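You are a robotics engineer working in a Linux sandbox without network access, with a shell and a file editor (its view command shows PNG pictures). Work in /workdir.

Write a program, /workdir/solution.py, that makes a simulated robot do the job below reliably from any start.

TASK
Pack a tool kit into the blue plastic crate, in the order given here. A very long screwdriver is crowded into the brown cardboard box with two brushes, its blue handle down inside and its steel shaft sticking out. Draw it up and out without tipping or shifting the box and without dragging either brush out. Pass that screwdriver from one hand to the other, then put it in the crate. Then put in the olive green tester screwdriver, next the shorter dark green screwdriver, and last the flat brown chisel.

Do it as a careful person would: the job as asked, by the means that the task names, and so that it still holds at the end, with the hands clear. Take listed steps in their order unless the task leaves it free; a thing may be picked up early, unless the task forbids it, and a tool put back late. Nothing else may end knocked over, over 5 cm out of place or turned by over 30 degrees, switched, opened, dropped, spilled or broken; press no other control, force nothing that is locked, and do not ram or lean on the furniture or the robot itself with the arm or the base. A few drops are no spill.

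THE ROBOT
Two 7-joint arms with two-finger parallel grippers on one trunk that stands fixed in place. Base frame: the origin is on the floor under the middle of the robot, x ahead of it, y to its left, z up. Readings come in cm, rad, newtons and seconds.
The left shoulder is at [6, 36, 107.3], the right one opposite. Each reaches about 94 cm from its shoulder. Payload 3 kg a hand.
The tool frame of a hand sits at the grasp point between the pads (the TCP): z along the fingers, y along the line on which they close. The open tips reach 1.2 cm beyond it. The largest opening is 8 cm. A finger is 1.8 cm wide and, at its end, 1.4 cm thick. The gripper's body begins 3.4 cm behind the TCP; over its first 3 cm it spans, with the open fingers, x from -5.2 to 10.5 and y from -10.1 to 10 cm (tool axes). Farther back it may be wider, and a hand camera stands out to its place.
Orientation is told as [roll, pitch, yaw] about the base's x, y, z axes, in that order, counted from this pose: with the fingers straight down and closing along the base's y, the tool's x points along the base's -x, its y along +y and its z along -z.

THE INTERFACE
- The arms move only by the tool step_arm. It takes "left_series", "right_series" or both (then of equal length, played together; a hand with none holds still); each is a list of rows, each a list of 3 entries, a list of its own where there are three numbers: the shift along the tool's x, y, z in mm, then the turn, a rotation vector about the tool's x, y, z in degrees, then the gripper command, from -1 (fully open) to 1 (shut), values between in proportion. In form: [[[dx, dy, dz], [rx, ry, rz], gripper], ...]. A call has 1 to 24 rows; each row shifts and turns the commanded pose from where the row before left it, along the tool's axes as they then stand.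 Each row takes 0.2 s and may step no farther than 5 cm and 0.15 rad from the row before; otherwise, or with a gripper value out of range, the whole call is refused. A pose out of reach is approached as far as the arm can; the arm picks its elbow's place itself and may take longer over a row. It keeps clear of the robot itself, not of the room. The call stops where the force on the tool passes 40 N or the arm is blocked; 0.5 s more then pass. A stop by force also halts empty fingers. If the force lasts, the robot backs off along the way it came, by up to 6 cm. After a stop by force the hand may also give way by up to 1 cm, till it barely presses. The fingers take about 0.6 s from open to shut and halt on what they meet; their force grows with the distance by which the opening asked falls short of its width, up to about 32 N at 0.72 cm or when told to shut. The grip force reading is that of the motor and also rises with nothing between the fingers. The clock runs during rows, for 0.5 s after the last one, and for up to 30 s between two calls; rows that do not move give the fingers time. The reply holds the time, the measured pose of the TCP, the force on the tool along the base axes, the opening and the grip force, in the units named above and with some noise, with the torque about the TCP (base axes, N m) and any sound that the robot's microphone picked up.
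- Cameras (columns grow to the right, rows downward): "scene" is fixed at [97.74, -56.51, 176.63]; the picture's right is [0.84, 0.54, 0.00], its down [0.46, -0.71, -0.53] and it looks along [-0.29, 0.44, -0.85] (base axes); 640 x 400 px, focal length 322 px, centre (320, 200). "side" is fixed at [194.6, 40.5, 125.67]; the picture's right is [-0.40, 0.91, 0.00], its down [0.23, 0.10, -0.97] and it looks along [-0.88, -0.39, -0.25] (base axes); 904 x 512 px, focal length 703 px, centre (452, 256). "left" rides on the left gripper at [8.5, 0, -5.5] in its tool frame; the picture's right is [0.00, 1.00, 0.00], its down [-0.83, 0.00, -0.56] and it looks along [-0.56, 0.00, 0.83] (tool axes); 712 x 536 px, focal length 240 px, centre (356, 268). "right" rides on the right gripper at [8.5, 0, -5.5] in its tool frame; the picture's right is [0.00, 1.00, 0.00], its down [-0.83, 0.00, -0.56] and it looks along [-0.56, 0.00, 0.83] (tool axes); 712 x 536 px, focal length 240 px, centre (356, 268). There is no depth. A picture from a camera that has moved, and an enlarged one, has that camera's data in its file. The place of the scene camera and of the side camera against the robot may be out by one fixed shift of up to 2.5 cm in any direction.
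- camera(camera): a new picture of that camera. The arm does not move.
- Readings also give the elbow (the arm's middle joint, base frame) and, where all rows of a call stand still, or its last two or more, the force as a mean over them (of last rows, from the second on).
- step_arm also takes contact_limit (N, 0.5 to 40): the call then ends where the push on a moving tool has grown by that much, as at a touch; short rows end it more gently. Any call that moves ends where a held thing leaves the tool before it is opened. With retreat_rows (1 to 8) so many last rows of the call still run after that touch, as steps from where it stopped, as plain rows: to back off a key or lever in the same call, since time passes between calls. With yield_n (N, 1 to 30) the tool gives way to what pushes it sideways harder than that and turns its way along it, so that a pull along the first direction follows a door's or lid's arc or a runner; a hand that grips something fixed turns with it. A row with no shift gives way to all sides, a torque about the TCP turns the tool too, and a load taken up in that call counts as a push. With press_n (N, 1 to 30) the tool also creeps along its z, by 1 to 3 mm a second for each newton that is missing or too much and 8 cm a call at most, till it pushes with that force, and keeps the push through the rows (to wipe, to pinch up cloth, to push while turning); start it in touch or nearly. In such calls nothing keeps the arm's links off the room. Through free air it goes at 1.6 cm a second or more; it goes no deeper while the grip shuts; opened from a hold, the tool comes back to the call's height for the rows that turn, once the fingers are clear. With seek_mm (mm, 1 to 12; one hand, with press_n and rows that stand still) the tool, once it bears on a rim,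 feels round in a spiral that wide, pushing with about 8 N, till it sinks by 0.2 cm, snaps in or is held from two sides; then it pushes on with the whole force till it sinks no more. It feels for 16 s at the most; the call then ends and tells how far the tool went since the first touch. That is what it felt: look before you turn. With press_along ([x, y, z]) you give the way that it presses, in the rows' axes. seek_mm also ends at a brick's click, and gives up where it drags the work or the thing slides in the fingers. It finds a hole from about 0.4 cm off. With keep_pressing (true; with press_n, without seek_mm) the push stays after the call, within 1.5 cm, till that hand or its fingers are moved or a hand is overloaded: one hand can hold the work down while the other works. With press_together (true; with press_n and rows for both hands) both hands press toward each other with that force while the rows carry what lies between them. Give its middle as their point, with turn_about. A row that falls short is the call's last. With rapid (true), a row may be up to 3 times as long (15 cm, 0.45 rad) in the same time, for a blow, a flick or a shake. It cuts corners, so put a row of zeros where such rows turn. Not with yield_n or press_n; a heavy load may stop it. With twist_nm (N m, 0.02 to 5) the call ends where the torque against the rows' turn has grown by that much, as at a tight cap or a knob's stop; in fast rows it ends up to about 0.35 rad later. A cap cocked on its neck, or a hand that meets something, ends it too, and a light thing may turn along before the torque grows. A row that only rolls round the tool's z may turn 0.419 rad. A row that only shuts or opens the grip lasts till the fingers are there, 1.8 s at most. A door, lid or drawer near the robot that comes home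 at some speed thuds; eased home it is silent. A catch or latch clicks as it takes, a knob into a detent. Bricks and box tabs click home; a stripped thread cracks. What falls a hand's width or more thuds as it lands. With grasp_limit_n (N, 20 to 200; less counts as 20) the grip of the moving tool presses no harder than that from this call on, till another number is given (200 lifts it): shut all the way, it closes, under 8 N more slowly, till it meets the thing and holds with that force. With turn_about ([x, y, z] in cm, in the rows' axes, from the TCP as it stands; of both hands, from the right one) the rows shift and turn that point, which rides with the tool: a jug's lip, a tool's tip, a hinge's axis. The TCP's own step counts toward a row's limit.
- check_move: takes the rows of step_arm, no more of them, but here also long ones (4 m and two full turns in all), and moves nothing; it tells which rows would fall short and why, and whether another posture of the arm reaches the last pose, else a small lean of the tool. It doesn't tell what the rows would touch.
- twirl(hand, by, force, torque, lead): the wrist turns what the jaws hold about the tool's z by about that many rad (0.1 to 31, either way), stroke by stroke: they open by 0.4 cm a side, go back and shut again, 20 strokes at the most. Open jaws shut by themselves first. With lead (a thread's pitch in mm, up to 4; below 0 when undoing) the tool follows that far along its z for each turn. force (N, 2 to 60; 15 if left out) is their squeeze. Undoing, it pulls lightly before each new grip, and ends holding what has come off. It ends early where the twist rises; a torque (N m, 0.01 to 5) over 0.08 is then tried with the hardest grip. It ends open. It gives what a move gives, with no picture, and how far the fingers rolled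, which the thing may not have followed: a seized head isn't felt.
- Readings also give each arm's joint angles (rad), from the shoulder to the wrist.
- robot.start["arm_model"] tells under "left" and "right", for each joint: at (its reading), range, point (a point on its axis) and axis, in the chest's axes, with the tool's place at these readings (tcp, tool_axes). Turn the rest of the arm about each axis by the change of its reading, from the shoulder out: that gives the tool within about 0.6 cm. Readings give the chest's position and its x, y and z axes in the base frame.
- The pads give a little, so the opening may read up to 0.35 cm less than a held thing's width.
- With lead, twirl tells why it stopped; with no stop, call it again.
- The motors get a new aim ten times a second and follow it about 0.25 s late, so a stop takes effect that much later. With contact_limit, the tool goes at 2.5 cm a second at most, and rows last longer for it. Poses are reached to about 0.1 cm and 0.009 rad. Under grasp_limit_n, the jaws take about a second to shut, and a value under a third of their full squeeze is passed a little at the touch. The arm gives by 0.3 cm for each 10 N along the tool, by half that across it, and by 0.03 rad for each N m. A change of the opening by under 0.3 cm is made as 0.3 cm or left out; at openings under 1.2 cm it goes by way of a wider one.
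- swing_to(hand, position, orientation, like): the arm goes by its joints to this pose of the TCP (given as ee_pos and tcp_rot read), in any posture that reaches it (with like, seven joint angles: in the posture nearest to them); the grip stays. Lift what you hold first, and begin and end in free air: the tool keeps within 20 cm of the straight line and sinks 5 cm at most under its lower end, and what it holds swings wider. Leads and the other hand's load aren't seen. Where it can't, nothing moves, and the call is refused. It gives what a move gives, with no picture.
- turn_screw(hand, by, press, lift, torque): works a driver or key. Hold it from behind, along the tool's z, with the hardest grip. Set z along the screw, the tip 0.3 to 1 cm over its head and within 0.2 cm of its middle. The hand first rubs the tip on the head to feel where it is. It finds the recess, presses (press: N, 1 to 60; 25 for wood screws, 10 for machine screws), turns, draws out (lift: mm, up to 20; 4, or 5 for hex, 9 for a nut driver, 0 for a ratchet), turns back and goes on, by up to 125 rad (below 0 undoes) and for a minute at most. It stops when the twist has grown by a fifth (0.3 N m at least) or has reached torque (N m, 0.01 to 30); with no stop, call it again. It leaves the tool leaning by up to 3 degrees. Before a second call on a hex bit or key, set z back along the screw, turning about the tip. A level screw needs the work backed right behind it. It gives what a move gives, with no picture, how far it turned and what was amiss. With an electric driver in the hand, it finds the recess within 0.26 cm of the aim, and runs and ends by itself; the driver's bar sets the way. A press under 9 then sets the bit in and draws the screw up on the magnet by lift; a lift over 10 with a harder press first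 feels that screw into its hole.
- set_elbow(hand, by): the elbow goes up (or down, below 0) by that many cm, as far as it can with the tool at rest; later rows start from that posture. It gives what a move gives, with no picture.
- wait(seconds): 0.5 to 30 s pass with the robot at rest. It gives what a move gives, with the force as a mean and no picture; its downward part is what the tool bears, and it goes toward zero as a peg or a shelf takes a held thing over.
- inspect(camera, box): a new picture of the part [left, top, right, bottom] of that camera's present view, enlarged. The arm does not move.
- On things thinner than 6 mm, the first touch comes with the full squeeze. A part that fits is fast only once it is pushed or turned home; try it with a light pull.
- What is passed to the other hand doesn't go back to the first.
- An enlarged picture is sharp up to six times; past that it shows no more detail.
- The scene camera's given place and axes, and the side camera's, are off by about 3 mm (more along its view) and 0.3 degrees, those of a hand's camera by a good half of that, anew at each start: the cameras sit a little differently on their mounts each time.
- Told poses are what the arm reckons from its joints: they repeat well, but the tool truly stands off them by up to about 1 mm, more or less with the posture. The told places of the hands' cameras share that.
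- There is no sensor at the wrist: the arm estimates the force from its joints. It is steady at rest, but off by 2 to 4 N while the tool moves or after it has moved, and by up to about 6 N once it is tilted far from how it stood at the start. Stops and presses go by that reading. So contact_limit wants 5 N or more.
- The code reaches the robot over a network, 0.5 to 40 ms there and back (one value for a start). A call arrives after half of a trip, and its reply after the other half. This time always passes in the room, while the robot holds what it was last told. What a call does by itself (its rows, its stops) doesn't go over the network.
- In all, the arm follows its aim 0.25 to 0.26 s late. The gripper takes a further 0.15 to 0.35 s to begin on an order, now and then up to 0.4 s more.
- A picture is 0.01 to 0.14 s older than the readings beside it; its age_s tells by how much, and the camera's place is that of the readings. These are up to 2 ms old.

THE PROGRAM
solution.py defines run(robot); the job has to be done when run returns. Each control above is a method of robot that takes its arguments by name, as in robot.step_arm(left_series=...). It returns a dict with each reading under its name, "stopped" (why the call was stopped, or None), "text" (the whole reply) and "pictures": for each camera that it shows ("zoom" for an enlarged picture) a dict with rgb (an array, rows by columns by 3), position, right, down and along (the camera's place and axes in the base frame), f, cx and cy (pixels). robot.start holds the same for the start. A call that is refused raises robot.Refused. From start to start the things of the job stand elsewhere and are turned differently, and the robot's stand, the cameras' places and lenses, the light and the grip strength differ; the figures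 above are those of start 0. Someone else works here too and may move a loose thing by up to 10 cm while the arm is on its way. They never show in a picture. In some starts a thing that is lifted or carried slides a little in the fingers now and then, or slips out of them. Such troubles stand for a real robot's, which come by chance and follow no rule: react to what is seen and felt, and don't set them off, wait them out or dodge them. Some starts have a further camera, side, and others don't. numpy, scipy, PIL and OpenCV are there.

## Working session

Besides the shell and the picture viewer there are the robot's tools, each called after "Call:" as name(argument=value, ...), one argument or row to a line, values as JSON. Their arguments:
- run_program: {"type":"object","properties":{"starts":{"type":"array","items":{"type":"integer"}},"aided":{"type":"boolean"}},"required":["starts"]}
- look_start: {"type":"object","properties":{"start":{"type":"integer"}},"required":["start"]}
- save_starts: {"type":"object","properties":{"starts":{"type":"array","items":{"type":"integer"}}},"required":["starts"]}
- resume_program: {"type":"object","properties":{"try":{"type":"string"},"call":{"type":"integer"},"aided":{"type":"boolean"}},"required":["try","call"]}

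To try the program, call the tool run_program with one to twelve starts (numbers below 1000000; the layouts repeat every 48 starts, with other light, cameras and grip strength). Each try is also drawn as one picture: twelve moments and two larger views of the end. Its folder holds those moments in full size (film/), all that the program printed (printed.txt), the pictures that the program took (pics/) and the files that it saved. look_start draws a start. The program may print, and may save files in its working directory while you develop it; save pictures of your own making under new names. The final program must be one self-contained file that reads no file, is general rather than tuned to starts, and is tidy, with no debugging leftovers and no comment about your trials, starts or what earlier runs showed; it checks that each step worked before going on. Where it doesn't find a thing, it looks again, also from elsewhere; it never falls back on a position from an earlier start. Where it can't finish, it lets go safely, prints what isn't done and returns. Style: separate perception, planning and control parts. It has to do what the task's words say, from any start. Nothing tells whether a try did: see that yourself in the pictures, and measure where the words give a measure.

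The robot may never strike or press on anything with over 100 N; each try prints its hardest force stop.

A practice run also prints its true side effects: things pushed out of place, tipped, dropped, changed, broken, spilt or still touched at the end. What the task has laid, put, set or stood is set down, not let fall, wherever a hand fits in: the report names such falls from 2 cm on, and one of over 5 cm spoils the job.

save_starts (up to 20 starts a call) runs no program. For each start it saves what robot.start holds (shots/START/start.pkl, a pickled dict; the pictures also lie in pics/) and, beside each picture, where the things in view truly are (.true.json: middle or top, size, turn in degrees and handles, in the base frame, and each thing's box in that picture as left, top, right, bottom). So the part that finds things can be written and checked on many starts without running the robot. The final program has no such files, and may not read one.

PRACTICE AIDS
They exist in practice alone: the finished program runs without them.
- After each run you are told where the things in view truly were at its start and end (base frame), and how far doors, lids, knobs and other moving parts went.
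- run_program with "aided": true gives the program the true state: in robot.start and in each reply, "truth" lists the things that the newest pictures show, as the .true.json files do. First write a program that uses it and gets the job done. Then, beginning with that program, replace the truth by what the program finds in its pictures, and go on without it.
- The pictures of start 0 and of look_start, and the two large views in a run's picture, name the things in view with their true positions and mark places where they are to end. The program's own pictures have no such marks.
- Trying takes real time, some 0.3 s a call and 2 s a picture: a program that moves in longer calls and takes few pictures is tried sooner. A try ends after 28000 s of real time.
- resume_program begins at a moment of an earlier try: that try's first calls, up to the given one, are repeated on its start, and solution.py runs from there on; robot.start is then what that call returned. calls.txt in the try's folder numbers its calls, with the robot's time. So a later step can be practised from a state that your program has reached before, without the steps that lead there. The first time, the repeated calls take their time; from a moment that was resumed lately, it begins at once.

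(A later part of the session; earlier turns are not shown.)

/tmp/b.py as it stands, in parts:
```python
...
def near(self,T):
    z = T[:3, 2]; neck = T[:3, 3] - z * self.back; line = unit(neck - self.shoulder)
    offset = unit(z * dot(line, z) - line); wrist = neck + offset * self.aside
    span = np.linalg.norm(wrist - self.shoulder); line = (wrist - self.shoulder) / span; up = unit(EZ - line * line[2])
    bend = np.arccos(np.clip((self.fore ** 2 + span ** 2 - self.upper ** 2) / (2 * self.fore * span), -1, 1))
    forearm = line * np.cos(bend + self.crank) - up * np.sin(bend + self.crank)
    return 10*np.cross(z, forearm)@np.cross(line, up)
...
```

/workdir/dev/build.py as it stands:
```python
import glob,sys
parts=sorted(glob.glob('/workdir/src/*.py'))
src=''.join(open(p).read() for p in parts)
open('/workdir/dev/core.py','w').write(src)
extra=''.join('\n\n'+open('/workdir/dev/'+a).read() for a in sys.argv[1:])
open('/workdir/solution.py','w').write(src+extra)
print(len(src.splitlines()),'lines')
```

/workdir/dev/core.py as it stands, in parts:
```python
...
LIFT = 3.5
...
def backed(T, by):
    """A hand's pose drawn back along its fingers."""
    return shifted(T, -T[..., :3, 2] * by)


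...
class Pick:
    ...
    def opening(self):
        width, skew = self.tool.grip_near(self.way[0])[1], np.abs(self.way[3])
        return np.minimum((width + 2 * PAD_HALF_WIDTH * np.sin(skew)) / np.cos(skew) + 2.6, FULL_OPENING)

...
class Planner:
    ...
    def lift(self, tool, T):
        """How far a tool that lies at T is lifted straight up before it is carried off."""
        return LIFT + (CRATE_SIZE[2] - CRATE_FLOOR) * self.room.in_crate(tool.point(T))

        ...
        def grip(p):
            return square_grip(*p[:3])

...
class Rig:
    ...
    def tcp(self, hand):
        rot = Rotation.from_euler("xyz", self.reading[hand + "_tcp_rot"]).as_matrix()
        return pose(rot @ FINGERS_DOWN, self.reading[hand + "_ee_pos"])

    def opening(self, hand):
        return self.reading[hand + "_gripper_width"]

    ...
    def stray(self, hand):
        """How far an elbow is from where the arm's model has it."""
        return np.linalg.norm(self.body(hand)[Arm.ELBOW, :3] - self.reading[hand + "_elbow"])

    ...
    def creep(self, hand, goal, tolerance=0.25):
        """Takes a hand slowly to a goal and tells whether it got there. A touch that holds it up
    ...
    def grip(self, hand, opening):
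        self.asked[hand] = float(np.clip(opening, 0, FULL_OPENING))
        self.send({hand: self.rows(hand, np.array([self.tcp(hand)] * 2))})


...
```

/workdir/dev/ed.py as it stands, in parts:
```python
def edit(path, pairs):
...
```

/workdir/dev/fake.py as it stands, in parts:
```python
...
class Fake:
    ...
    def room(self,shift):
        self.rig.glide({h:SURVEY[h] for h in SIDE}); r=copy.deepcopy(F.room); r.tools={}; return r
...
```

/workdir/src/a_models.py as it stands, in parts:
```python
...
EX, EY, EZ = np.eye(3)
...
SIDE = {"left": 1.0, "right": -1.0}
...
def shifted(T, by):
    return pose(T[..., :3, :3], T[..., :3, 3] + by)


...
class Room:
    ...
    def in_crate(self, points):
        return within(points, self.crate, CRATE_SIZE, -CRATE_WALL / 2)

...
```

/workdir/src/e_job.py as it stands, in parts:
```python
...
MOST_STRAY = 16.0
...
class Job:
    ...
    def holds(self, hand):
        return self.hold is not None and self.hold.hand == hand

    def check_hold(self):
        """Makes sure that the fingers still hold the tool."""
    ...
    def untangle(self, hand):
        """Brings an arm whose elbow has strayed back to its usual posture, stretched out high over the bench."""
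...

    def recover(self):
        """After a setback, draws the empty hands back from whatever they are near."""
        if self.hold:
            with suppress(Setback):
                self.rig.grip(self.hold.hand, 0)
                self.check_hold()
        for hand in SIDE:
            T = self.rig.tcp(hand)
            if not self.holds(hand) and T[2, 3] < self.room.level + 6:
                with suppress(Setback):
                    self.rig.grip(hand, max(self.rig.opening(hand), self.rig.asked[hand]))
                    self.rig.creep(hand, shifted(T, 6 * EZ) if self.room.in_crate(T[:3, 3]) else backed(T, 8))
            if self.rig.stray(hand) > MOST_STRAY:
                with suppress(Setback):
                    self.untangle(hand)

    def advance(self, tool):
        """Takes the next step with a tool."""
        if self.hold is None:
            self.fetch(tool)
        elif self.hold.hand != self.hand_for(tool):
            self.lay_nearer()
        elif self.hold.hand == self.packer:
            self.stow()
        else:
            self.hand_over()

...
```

```bash
cd /workdir; for s in 5098 5120; do echo "=== $s"; awk '/FORCED/{f++} f>2' runs/057_start$s/log.txt | grep -v "route\|plan look\|== recover\|camera {\|inspect {\|sight long screwdriver  true" | sed 's/long screwdriver/L/g; s/ | .* true/ true/' | cut -c1-190 > /tmp/l.txt; n=$(grep -n "lost what" /tmp/l.txt | head -1 | cut -d: -f1); sed -n "$((n>24?n-24:1)),$((n+8))p" /tmp/l.txt; done; grep "crate moved" runs/057_start5120/log.txt | cut -c1-160
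```

```text
=== 5098
  again L [76.7  29.06 77.24] 6 s0.73 e0.73 v0.82 expected [76.74 29.07 77.24] true ([77.1, 29.0, 77.5], 6.0, 67) 0.1s
    #154 t419 l 2r [71.33, 28.63, 86.6] [-0.   -0.03  1.12] w 7.96 F [-1.5, -0.9, 0.9]  
    #155 t423 l 17r c [71.46, 28.8, 78.31] [-0.   -0.02  1.12] w 7.96 F [-0.3, -0.5, 1.7]  
    #156 t426 l 24r c [71.4, 28.85, 77.43] [ 0.   -0.02  1.12] w 7.96 F [-0.8, -0.2, 1.9] stopped in row 12 (left hand): the force on the tool changed by as much as was asked; the commanded 
    #157 t427 l 2r [71.4, 28.85, 77.55] [-0.   -0.02  1.12] w 7.96 F [-0.7, -0.5, 1.5]  
  last L [76.69 29.3  77.21] 7 s0.68 e0.74 v0.45 expected [76.7  29.06 77.21] true ([77.1, 29.0, 77.5], 6.0, 67)
== push
    #159 t429 l 7r c [71.64, 25.76, 77.65] [-0.   -0.02  1.12] w 7.96 F [-0.2, 1.8, 0.8]  
    #160 t434 l 23r c [71.54, 25.57, 88.66] [-0.   -0.02  1.12] w 7.96 F [0.0, 0.0, 0.2]  
== fetch L
    #161 t437 l 7r [77.01, 29.71, 103.49] [0.   0.47 1.18] w 7.96 F [0.0, -0.8, 2.8]  
    #162 t438 l 1r [77.03, 29.78, 103.42] [0.   0.48 1.19] w 7.96 F [-0.4, -0.2, 2.8]  
  sight L [76.43 26.74 77.24] 7 s0.68 e0.74 v0.82 true ([77.1, 26.7, 77.2], 7.0, 68) 0.1s
  plan take the L [ 9.9  -0.52  0.41 -0.29  5.51  3.7  -2.57 -0.13 -0.12 -1.47] cost 8.2 1.2s
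    #164 t445 l 22r [74.42, 25.2, 87.85] [ 0.    0.41 -0.17] w 3.8 F [0.5, -0.5, 2.2]  
  again L [76.73 26.74 77.24] 7 s0.77 e0.77 v0.70 expected [76.43 26.74 77.24] true ([77.1, 26.7, 77.2], 7.0, 68) 0.0s
    #166 t446 l 2r [73.88, 25.34, 86.07] [ 0.    0.41 -0.17] w 3.8 F [-0.3, -0.6, 3.3]  
    #167 t450 l 17r c [70.35, 25.95, 78.52] [-0.01  0.41 -0.17] w 3.8 F [0.6, -0.3, 2.8]  
    #168 t454 l 24r c [70.38, 25.91, 77.67] [-0.    0.41 -0.17] w 3.8 F [-0.4, -0.9, 3.3] stopped in row 13 (left hand): the force on the tool changed by as much as was asked; the commanded 
    #169 t454 l 2r [70.39, 25.92, 77.78] [-0.    0.41 -0.17] w 3.8 F [0.3, -0.8, 1.4]  
  last L [76.8  26.71 77.22] 7 s0.70 e0.75 v0.61 expected [76.73 26.74 77.22] true ([77.1, 26.7, 77.2], 7.0, 68)
    #171 t456 l 1r [70.39, 25.93, 77.78] [-0.    0.41 -0.14] w 1.1 F [-0.5, -1.6, 2.0]  
    #172 t456 l 1r [70.39, 25.93, 77.78] [-0.    0.41 -0.14] w 1.1 F [-0.5, -1.3, 2.1]  
    #173 t465 l 24r c [70.34, 25.88, 97.08] [-0.    0.41 -0.17] w 0.63 F [0.1, -0.7, -0.5]  
Setback: the left hand lost what it held.
    #174 t465 l 1r [70.35, 25.88, 97.13] [-0.    0.41 -0.17] w 0.63 F [-0.1, -0.7, -0.4]  
== stow
The crate has been moved.
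  crate moved True 3.6s match 0.28 [('box', [87.6, -3.3, 82.5]), ('plastic crate', [76.5, 22.4, 83.5])]
  plan lay the L in the crate [-5.47 -2.19  0.52 -0.06 -0.   -3.46] cost 0.7 0.3s
    #176 t474 r 17r [69.72, -25.77, 118.04] [-0.   -0.7   1.42] w 6.43 F [-2.0, 1.3, 0.0]  
    #177 t476 l 11r [70.73, 21.37, 100.62] [-0.07  0.4   0.31] w 0.63 F [-0.5, 0.1, 0.4]  
  crate moved False 0.0s match 0.60 [('box', [87.6, -3.3, 82.5]), ('plastic crate', [76.5, 22.4, 83.5])]
=== 5120
FORCED [87. 31. 98.] 173 inside 0.92 handle in False tip in True
    #115 t271 l 1r [86.53, 30.59, 98.07] [0.   0.2  3.02] w 3.14 F [0.9, 0.8, 0.2]  ['heard: thud']
    #116 t272 l 1r [86.53, 30.59, 98.07] [0.   0.2  3.02] w 0.0 F [0.8, 0.9, 0.2]  
Setback: the L slipped out of the left hand.
== fetch L
    #117 t274 l 6r [90.05, 29.68, 104.9] [ 0.    0.53 -3.14] w 0.0 F [2.2, 0.1, -0.7]  
    #118 t276 l 1r [90.04, 29.68, 104.87] [ 0.    0.53 -3.14] w 7.98 F [1.4, -0.4, -0.2]  
  sight L [85.46 32.95 77.29] 154 s0.62 e0.73 v0.85 true ([85.2, 33.0, 77.2], 154.0, 112) 0.1s
  plan take the L [15.89  0.49  0.21  0.7  -1.82 -0.78 -0.52 -0.13  0.01 -3.78] cost 12.6 1.7s
  plan take the L [12.06  0.55  0.34  0.12 63.51  1.24  0.32  0.03  0.04  0.  ] cost 8.5 1.5s
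    #120 t285 l 21r [87.77, 30.44, 96.63] [ 0.37 -0.02 -1.45] w 4.98 F [1.3, 0.7, 0.4]  
    #121 t290 l 21r [85.53, 31.32, 88.62] [-0.   -0.21  0.25] w 4.98 F [1.1, 0.2, -0.5]  
  sight L [83.45 33.6  77.29] 153 s0.18 e0.41 v0.71 true ([85.2, 33.0, 77.2], 154.0, 112) 0.1s
  again L [87.1  32.03 77.29] 154 s0.40 e0.48 v0.59 true ([85.2, 33.0, 77.2], 154.0, 112) 0.1s
    #123 t291 l 3r [87.54, 30.48, 86.49] [-0.   -0.21  0.25] w 4.98 F [1.3, 0.6, 0.8]  
    #124 t295 l 17r c [89.36, 30.87, 78.62] [-0.   -0.21  0.25] w 4.98 F [0.4, 1.1, 0.2]  
    #125 t298 l 24r c [89.38, 30.93, 77.59] [ 0.   -0.21  0.25] w 4.97 F [0.1, 1.2, 1.0] stopped in row 14 (left hand): the force on the tool changed by as much as was asked; the commanded p
    #126 t299 l 2r [89.37, 30.92, 77.66] [ 0.   -0.21  0.25] w 4.98 F [0.8, 1.0, 0.1]  
  last L [87.15 32.12 77.24] 154 s0.55 e0.55 v0.24 expected [87.1  32.03 77.24] true ([85.2, 33.0, 77.2], 154.0, 112)
    #128 t301 l 1r [89.36, 30.89, 77.69] [ 0.01 -0.2   0.23] w 1.39 F [-1.4, 0.5, 0.4]  
    #129 t301 l 1r [89.36, 30.89, 77.7] [ 0.01 -0.2   0.23] w 1.39 F [-1.4, 0.6, 0.4]  
    #130 t302 l 24r c [89.34, 30.87, 77.82] [ 0.01 -0.2   0.24] w 0.64 F [2.2, 0.4, -0.1] stopped in row 2 (left hand): the force on the tool changed by as much as was asked; the commanded p
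Setback: the left hand lost what it held.
    #131 t303 l 1r [89.34, 30.87, 77.82] [ 0.01 -0.2   0.24] w 0.63 F [0.1, 1.5, 1.2]  
== stow
The crate has been moved.
  crate moved True 4.2s match 0.08 [('box', [89.1, -8.3, 82.5]), ('plastic crate', [85.5, 27.7, 83.5])]
  plan lay the L in the crate [-1.81  1.3  -0.56  0.07 -0.02 -2.56] cost 0.4 0.4s
    #133 t311 r 14r [65.31, -21.16, 122.95] [ 0.   -0.6   1.17] w 4.14 F [-0.1, 0.8, -1.5]  
    #134 t318 l 8r [87.58, 27.3, 77.85] [ 0.1  -0.18 -0.26] w 0.64 F [1.7, 1.1, 0.7]  
    #135 t320 l 11r [87.26, 26.93, 99.92] [-0.07 -0.19 -0.22] w 0.62 F [1.4, -0.1, -0.9]  
  crate moved True 4.2s match 0.08 [('box', [89.1, -8.3, 82.5]), ('plastic crate', [85.5, 27.7, 83.5])]
  crate moved False 0.0s match 0.00 [('box', [89.1, -8.3, 82.5]), ('plastic crate', [83.1, 25.3, 83.5])]
  crate moved False 0.0s match 0.00 [('box', [89.1, -8.3, 82.5]), ('plastic crate', [83.1, 25.3, 83.5])]
  crate moved True 4.4s match 0.24 [('box', [89.1, -8.3, 82.5]), ('plastic crate', [83.1, 25.3, 83.5])]
  crate moved False 0.0s match 0.83 [('box', [89.1, -8.3, 82.5]), ('plastic crate', [83.1, 25.3, 83.5])]
  crate moved False 0.0s match 0.81 [('box', [89.1, -8.3, 82.5]), ('plastic crate', [83.1, 25.3, 83.5])]
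  crate moved False 0.0s match 0.81 [('box', [89.1, -8.3, 82.5]), ('plastic crate', [83.1, 25.3, 83.5])]
```

```bash
cd /workdir; cat > /tmp/e.py <<'EOF'
from ed import edit
edit('e_job.py', [
("    def recover(self):", "    def advance(", '''    def withdraw(self, hand):
        """Takes a hand that is down at the bench away from it; a held tool goes straight up."""
        rig, T = self.rig, self.rig.tcp(hand)
        if self.holds(hand):
            rig.creep(hand, shifted(T, self.planner.lift(self.hold.tool, T @ self.hold.grip) * EZ))
        else:
            rig.grip(hand, max(rig.opening(hand), rig.asked[hand]))
            rig.creep(hand, shifted(T, 6 * EZ) if self.room.in_crate(T[:3, 3]) else backed(T, 8))

    def recover(self):
        """After a setback, finds out what is still held and draws the hands back from whatever they are near."""
        if self.hold:
            with suppress(Setback):
                self.rig.grip(self.hold.hand, 0)
                self.check_hold()
        for hand in SIDE:
            if self.rig.tcp(hand)[2, 3] < self.room.level + (LIFT if self.holds(hand) else 6):
                with suppress(Setback):
                    self.withdraw(hand)
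            if self.rig.stray(hand) > MOST_STRAY:
                with suppress(Setback):
                    self.untangle(hand)

''')])
EOF
dev/py /tmp/e.py; grep -n "CRATE_FLOOR\b.*=\|CRATE_WALL.*=" src/a_models.py; grep -h "Setback" runs/0[345]*_start*/printed.txt | sed 's/^t[0-9]* //; s/[0-9.]\+/N/g; s/left\|right/H/g' | cut -c1-110 | sort | uniq -c | sort -rn | head -30
```

```text
27:CRATE_WALL = 1.9
28:CRATE_FLOOR = 1.2
    112 Setback: a move was stopped: stopped in row N (H hand): the held thing H the tool; the commanded pose is now t
     59 Setback: the long screwdriver slipped out of the H handN
     51 Setback: the H hand lost what it heldN
     29 Setback: there is no clear way to take the short screwdriver or to push itN
     27 Setback: the tester screwdriver no longer lies by the fingersN
     25 Setback: there is no clear way to take the tester screwdriver or to push itN
     24 Setback: there is no clear way to take the long screwdriver or to push itN
     19 Setback: the tester screwdriver slipped out of the H handN
     19 Setback: the short screwdriver slipped out of the H handN
     19 Setback: the chisel is not where it was seenN
     16 Setback: the chisel slipped out of the H handN
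     15 Setback: the H hand closed to N cm, not to N cmN
     12 Setback: there is no clear route for the H handN
     10 Setback: the tester screwdriver is not where it was seenN
      9 Setback: there is no clear way to take the long screwdriver from where it leansN
      8 Setback: the long screwdriver is not where it was seenN
      8 Setback: the H hand was held up N cm shortN
      7 Setback: the short screwdriver no longer lies by the fingersN
      6 Setback: there is no clear way to lay the long screwdriver in the crateN
      6 Setback: there is no clear way to draw the long screwdriver outN
      5 Setback: the chisel no longer lies by the fingersN
      5 Setback: the H elbow has strayedN
      3 Setback: there is no clear way to take the chisel or to push itN
      1 Setback: the H hand fell shortN
      1 Setback: pushing does not free the long screwdriverN
```

```bash
cd /workdir && python3 dev/build.py && python3 dev/tidy.py && md5sum solution.py && wc -l solution.py && diff <(cat dev/src_053/e_job.py) src/e_job.py | head -200
```

```text
2668 lines
undefined set()
ab8415c8aa2f7b320f8ca11326f75316  solution.py
2668 solution.py
24c24
<         self.scene, self.overviews = self.rig.first_views["scene"], []
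---
>         self.scene, self.last_views = self.rig.first_views["scene"], []
41,42c41,42
<         self.overviews = views["left"][::2] + views["right"][-1:]
<         return build_room(np.vstack(points), np.vstack(colours), self.overviews)
---
>         self.last_views = views["left"][::2] + views["right"][-1:]
>         return build_room(np.vstack(points), np.vstack(colours), self.last_views)
68,70c68,69
<             T = self.note(LONG, sight_standing(self.overviews, room, LONG), LEAST_STANDING_SCORE)
<             if T is not None:
<                 room.set_clutter(room.clutter[LONG.distance(T, room.clutter) > 2.5])
---
>             if self.note(LONG, sight_standing(self.last_views, room, LONG), LEAST_STANDING_SCORE) is not None:
>                 room.clear_round(LONG)
109c108
<     def look_over(self, target, eyes):
---
>     def look_over(self, target, earlier):
114c113
<                 T, price = self.planner.overlook(hand, rig.tcp(hand), target, rig.body(OTHER[hand]), eyes)
---
>                 T, price = self.planner.overlook(hand, rig.tcp(hand), target, rig.body(OTHER[hand]), earlier)
121,123c120,138
<         view = rig.look_closely(hand, patch(target, (24, 24)))
<         eyes.append(view.eye)
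<         return view
---
>         return rig.look_closely(hand, patch(target, (24, 24)))
> 
>     def search(self, tool):
>         """Has the hands look for a tool from place to place. The long one may have fallen onto something,
>         which takes three views to tell; till then only a sighting beyond doubt counts."""
>         room, views, sightings = self.room, [], []
>         for target in self.planner.search_places(self.last_seen.get(tool)):
>             with suppress(Setback):
>                 views.append(self.look_over(target, views))
>                 self.review_packed(views[-1])
>                 sightings += sight_tool(views[-1:], room, tool, target, 28)[:1]
>                 sightings.sort(key=lambda s: -s.score)
>                 if tool is LONG and tool in room.let_go and not (sightings and sightings[0].beyond_doubt):
>                     if len(views) < 3:
>                         continue
>                     self.last_views = views[-4:]
>                     sightings = sight_propped(self.last_views, room, target) or sightings
>                 if self.note(tool, sightings) is not None:
>                     return
126,127c141
<         """Where a tool lies; if that is not known, the hands look for it from place to place."""
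<         eyes, last_seen = [], self.last_seen.get(tool)
---
>         """Where a tool is; if that is not known, it is looked for."""
130,136d143
<         for target in self.planner.search_places(last_seen):
<             if tool in self.room.tools:
<                 break
<             with suppress(Setback):
<                 view = self.look_over(target, eyes)
<                 self.review_packed(view)
<                 self.note(tool, sight_tool([view], self.room, tool, target, 28))
138,140c145,152
<             self.survey_again()
<         elif last_seen is None:
<             self.room.set_clutter(true_clutter(self.room))
---
>             unseen = tool not in self.last_seen
>             self.search(tool)
>             if tool not in self.room.tools:
>                 self.survey_again()
>             elif self.room.propped(tool, self.room.tools[tool]):
>                 self.room.clear_round(tool)
>             elif unseen:
>                 self.room.set_clutter(true_clutter(self.room))
199a212,213
>             if separation(self.rig.arms[hand].body(goal), self.rig.body(OTHER[hand])) < 2:
>                 self.park(OTHER[hand])
230,231d243
<         if T[2, 0] > 0.5:
<             return planner.draw(hand, tool, T, *self.purpose(tool))
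294,295d305
<         if pick.relay:
<             self.lay_nearer()
297c307
<     def push(self, nudge, T):
---
>     def push(self, nudge, T, error):
302c312
<         rig.creep(hand, shifted(rig.tcp(hand), nudge.stroke(T, self.room.level)[2] + SKIM * EZ), np.inf)
---
>         rig.creep(hand, shifted(rig.tcp(hand), nudge.stroke(T, self.room.level + error)[2] + SKIM * EZ), np.inf)
304a315,327
>     def seize(self, hold, aim):
>         """Brings a hand to a tool that is off the bench and shuts it there; if that fails, it draws back."""
>         rig = self.rig
>         rig.creep(hold.hand, aim, 0.6)
>         self.check_hold()
>         try:
>             rig.pinch(hold, 0.45)
>         except Setback:
>             rig.mishaps.append(aim)
>             rig.creep(hold.hand, backed(aim, STAND_OFF))
>             raise
>         self.hold = hold
> 
306,307c329,330
<         """Takes the tool that stands in the box by its shaft, frees it from the rim and draws it up
<         along its length, bit by bit; if the box or a brush comes along, it lets the tool down again."""
---
>         """Takes a tool that stands in the box or leans on something, frees it and takes it up bit by bit;
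>         if it catches, or the box or a brush comes along, it lets the tool down again."""
309d331
<         height = self.planner.drawing_height()
312,320c334,336
<         self.travel(hand, backed(draw.stages(expected, height)[0][0], STAND_OFF))
<         sighting = fit_standing([rig.look(hand), *self.overviews], room, tool, expected)
<         T = self.note(tool, [sighting], LEAST_STANDING_SCORE)
<         if T is None:
<             raise Setback(f"the {tool.name} is not where it was seen")
<         (aim, freed, drawn), hold = draw.stages(T, height)
<         rig.creep(hand, aim, 0.6)
<         rig.pinch(hold, 0.45)
<         self.hold, before = hold, rig.look("scene")
---
>         self.travel(hand, backed(draw.stages(expected)[0][0], STAND_OFF))
>         fit, needed = (fit_propped, LEAST_SCORE) if isinstance(draw, Hoist) else (fit_standing, LEAST_STANDING_SCORE)
>         sighting = fit([rig.look(hand), *self.last_views], room, tool, expected)
322,323c338,342
<         rim = carry(room.box, np.vstack(rectangle_sides(*BOX_SIZE[:2], 0)) @ np.eye(2, 3) + BOX_SIZE * EZ)
<         watched = np.vstack([rim, room.box_contents()])
---
>         if sighting.score < needed:
>             raise Setback(f"the {tool.name} is not where it was seen")
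>         (aim, freed, drawn), hold = draw.stages(sighting.pose)
>         self.seize(hold, aim)
>         before = rig.look("scene")
325c344
<             if not rig.creep(hand, place, np.inf) or not unchanged(rig.look("scene"), before, watched):
---
>             if not rig.creep(hand, place, np.inf) or not box_at_rest(rig.look("scene"), before, room):
332c351
<                 raise Setback(f"the {tool.name} caught on the box or on a brush")
---
>                 raise Setback(f"the {tool.name} caught on something")
355c374,375
<         return self.room.in_crate(tool.point(self.locate(tool)))
---
>         middle = tool.point(self.locate(tool))
>         return self.room.in_crate(middle) and middle[2] < self.room.level + CRATE_SIZE[2] - 2
373,378c393,397
<             return self.draw_out(plan, expected)
<         reached = self.approach(plan, expected)
<         if reached and isinstance(plan, Pick):
<             self.take_up(plan, *reached)
<         elif reached:
<             self.push(plan, reached[0])
---
>             self.draw_out(plan, expected)
>         elif reached := self.approach(plan, expected):
>             (self.take_up if isinstance(plan, Pick) else self.push)(plan, *reached)
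>         if self.hold and plan.relay:
>             self.lay_nearer()
396,403c415,416
<         rig.creep(taker, aim, 0.6)
<         self.check_hold()
<         try:
<             rig.pinch(taken, 0.45)
<         except Setback:
<             rig.creep(taker, backed(aim, STAND_OFF))
<             raise
<         self.hold, self.passed = taken, True
---
>         self.seize(taken, aim)
>         self.passed = True
458c471,472
<         if room.in_crate(tool.point(self.locate(tool))):
---
>         T = self.locate(tool)
>         if room.in_crate(tool.point(T)) and not room.propped(tool, T):
473a488,496
>     def withdraw(self, hand):
>         """Takes a hand that is down at the bench away from it; a held tool goes straight up."""
>         rig, T = self.rig, self.rig.tcp(hand)
>         if self.holds(hand):
>             rig.creep(hand, shifted(T, self.planner.lift(self.hold.tool, T @ self.hold.grip) * EZ))
>         else:
>             rig.grip(hand, max(rig.opening(hand), rig.asked[hand]))
>             rig.creep(hand, shifted(T, 6 * EZ) if self.room.in_crate(T[:3, 3]) else backed(T, 8))
> 
475c498
<         """After a setback, draws the empty hands back from whatever they are near."""
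---
>         """After a setback, finds out what is still held and draws the hands back from whatever they are near."""
481,482c504
<             T = self.rig.tcp(hand)
<             if not self.holds(hand) and T[2, 3] < self.room.level + 6:
---
>             if self.rig.tcp(hand)[2, 3] < self.room.level + (LIFT if self.holds(hand) else 6):
484,485c506
```

```bash
cd /workdir; ls runs | tail -5
```

```text
057_start5098
057_start5105
057_start5110
057_start5113
057_start5120
```

```bash
cd /workdir && (timeout 500 dev/py dev/fake.py 5 41 2>&1 | tail -20) ; 
```

```text
  5 ok   falls 1.3 1.1 1.5 1.5 hand 0.7 arm 0.9 load 1.2 other 2.6 reach 1.3 shoves 0 grasps 7 t288 cpu37
 41 ok   falls 0.4 0.3 0.2 0.4 hand 1.7 arm 1.5 load 2.3 other 2.7 reach 2.2 shoves 0 grasps 5 t235 cpu13
```

```bash
cd /workdir && (timeout 550 dev/py dev/fake.py -t 0 45 2>&1 | tail -30) ; 
```

```text
  0 ok   falls 0.6 0.3 0.7 1.2 hand 1.1 arm 1.4 load 1.8 other 2.5 reach 0.5 shoves 0 grasps 8 t348 cpu44 
      Setback: the tester screwdriver no longer lies by the fingers. 
      Setback: the short screwdriver no longer lies by the fingers.
 45 ok   falls 0.5 0.1 0.1 0.4 hand 0.7 arm 2.4 load 1.5 other 4.6 reach 1.2 shoves 0 grasps 7 t272 cpu22 
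      Setback: the chisel no longer lies by the fingers.
```

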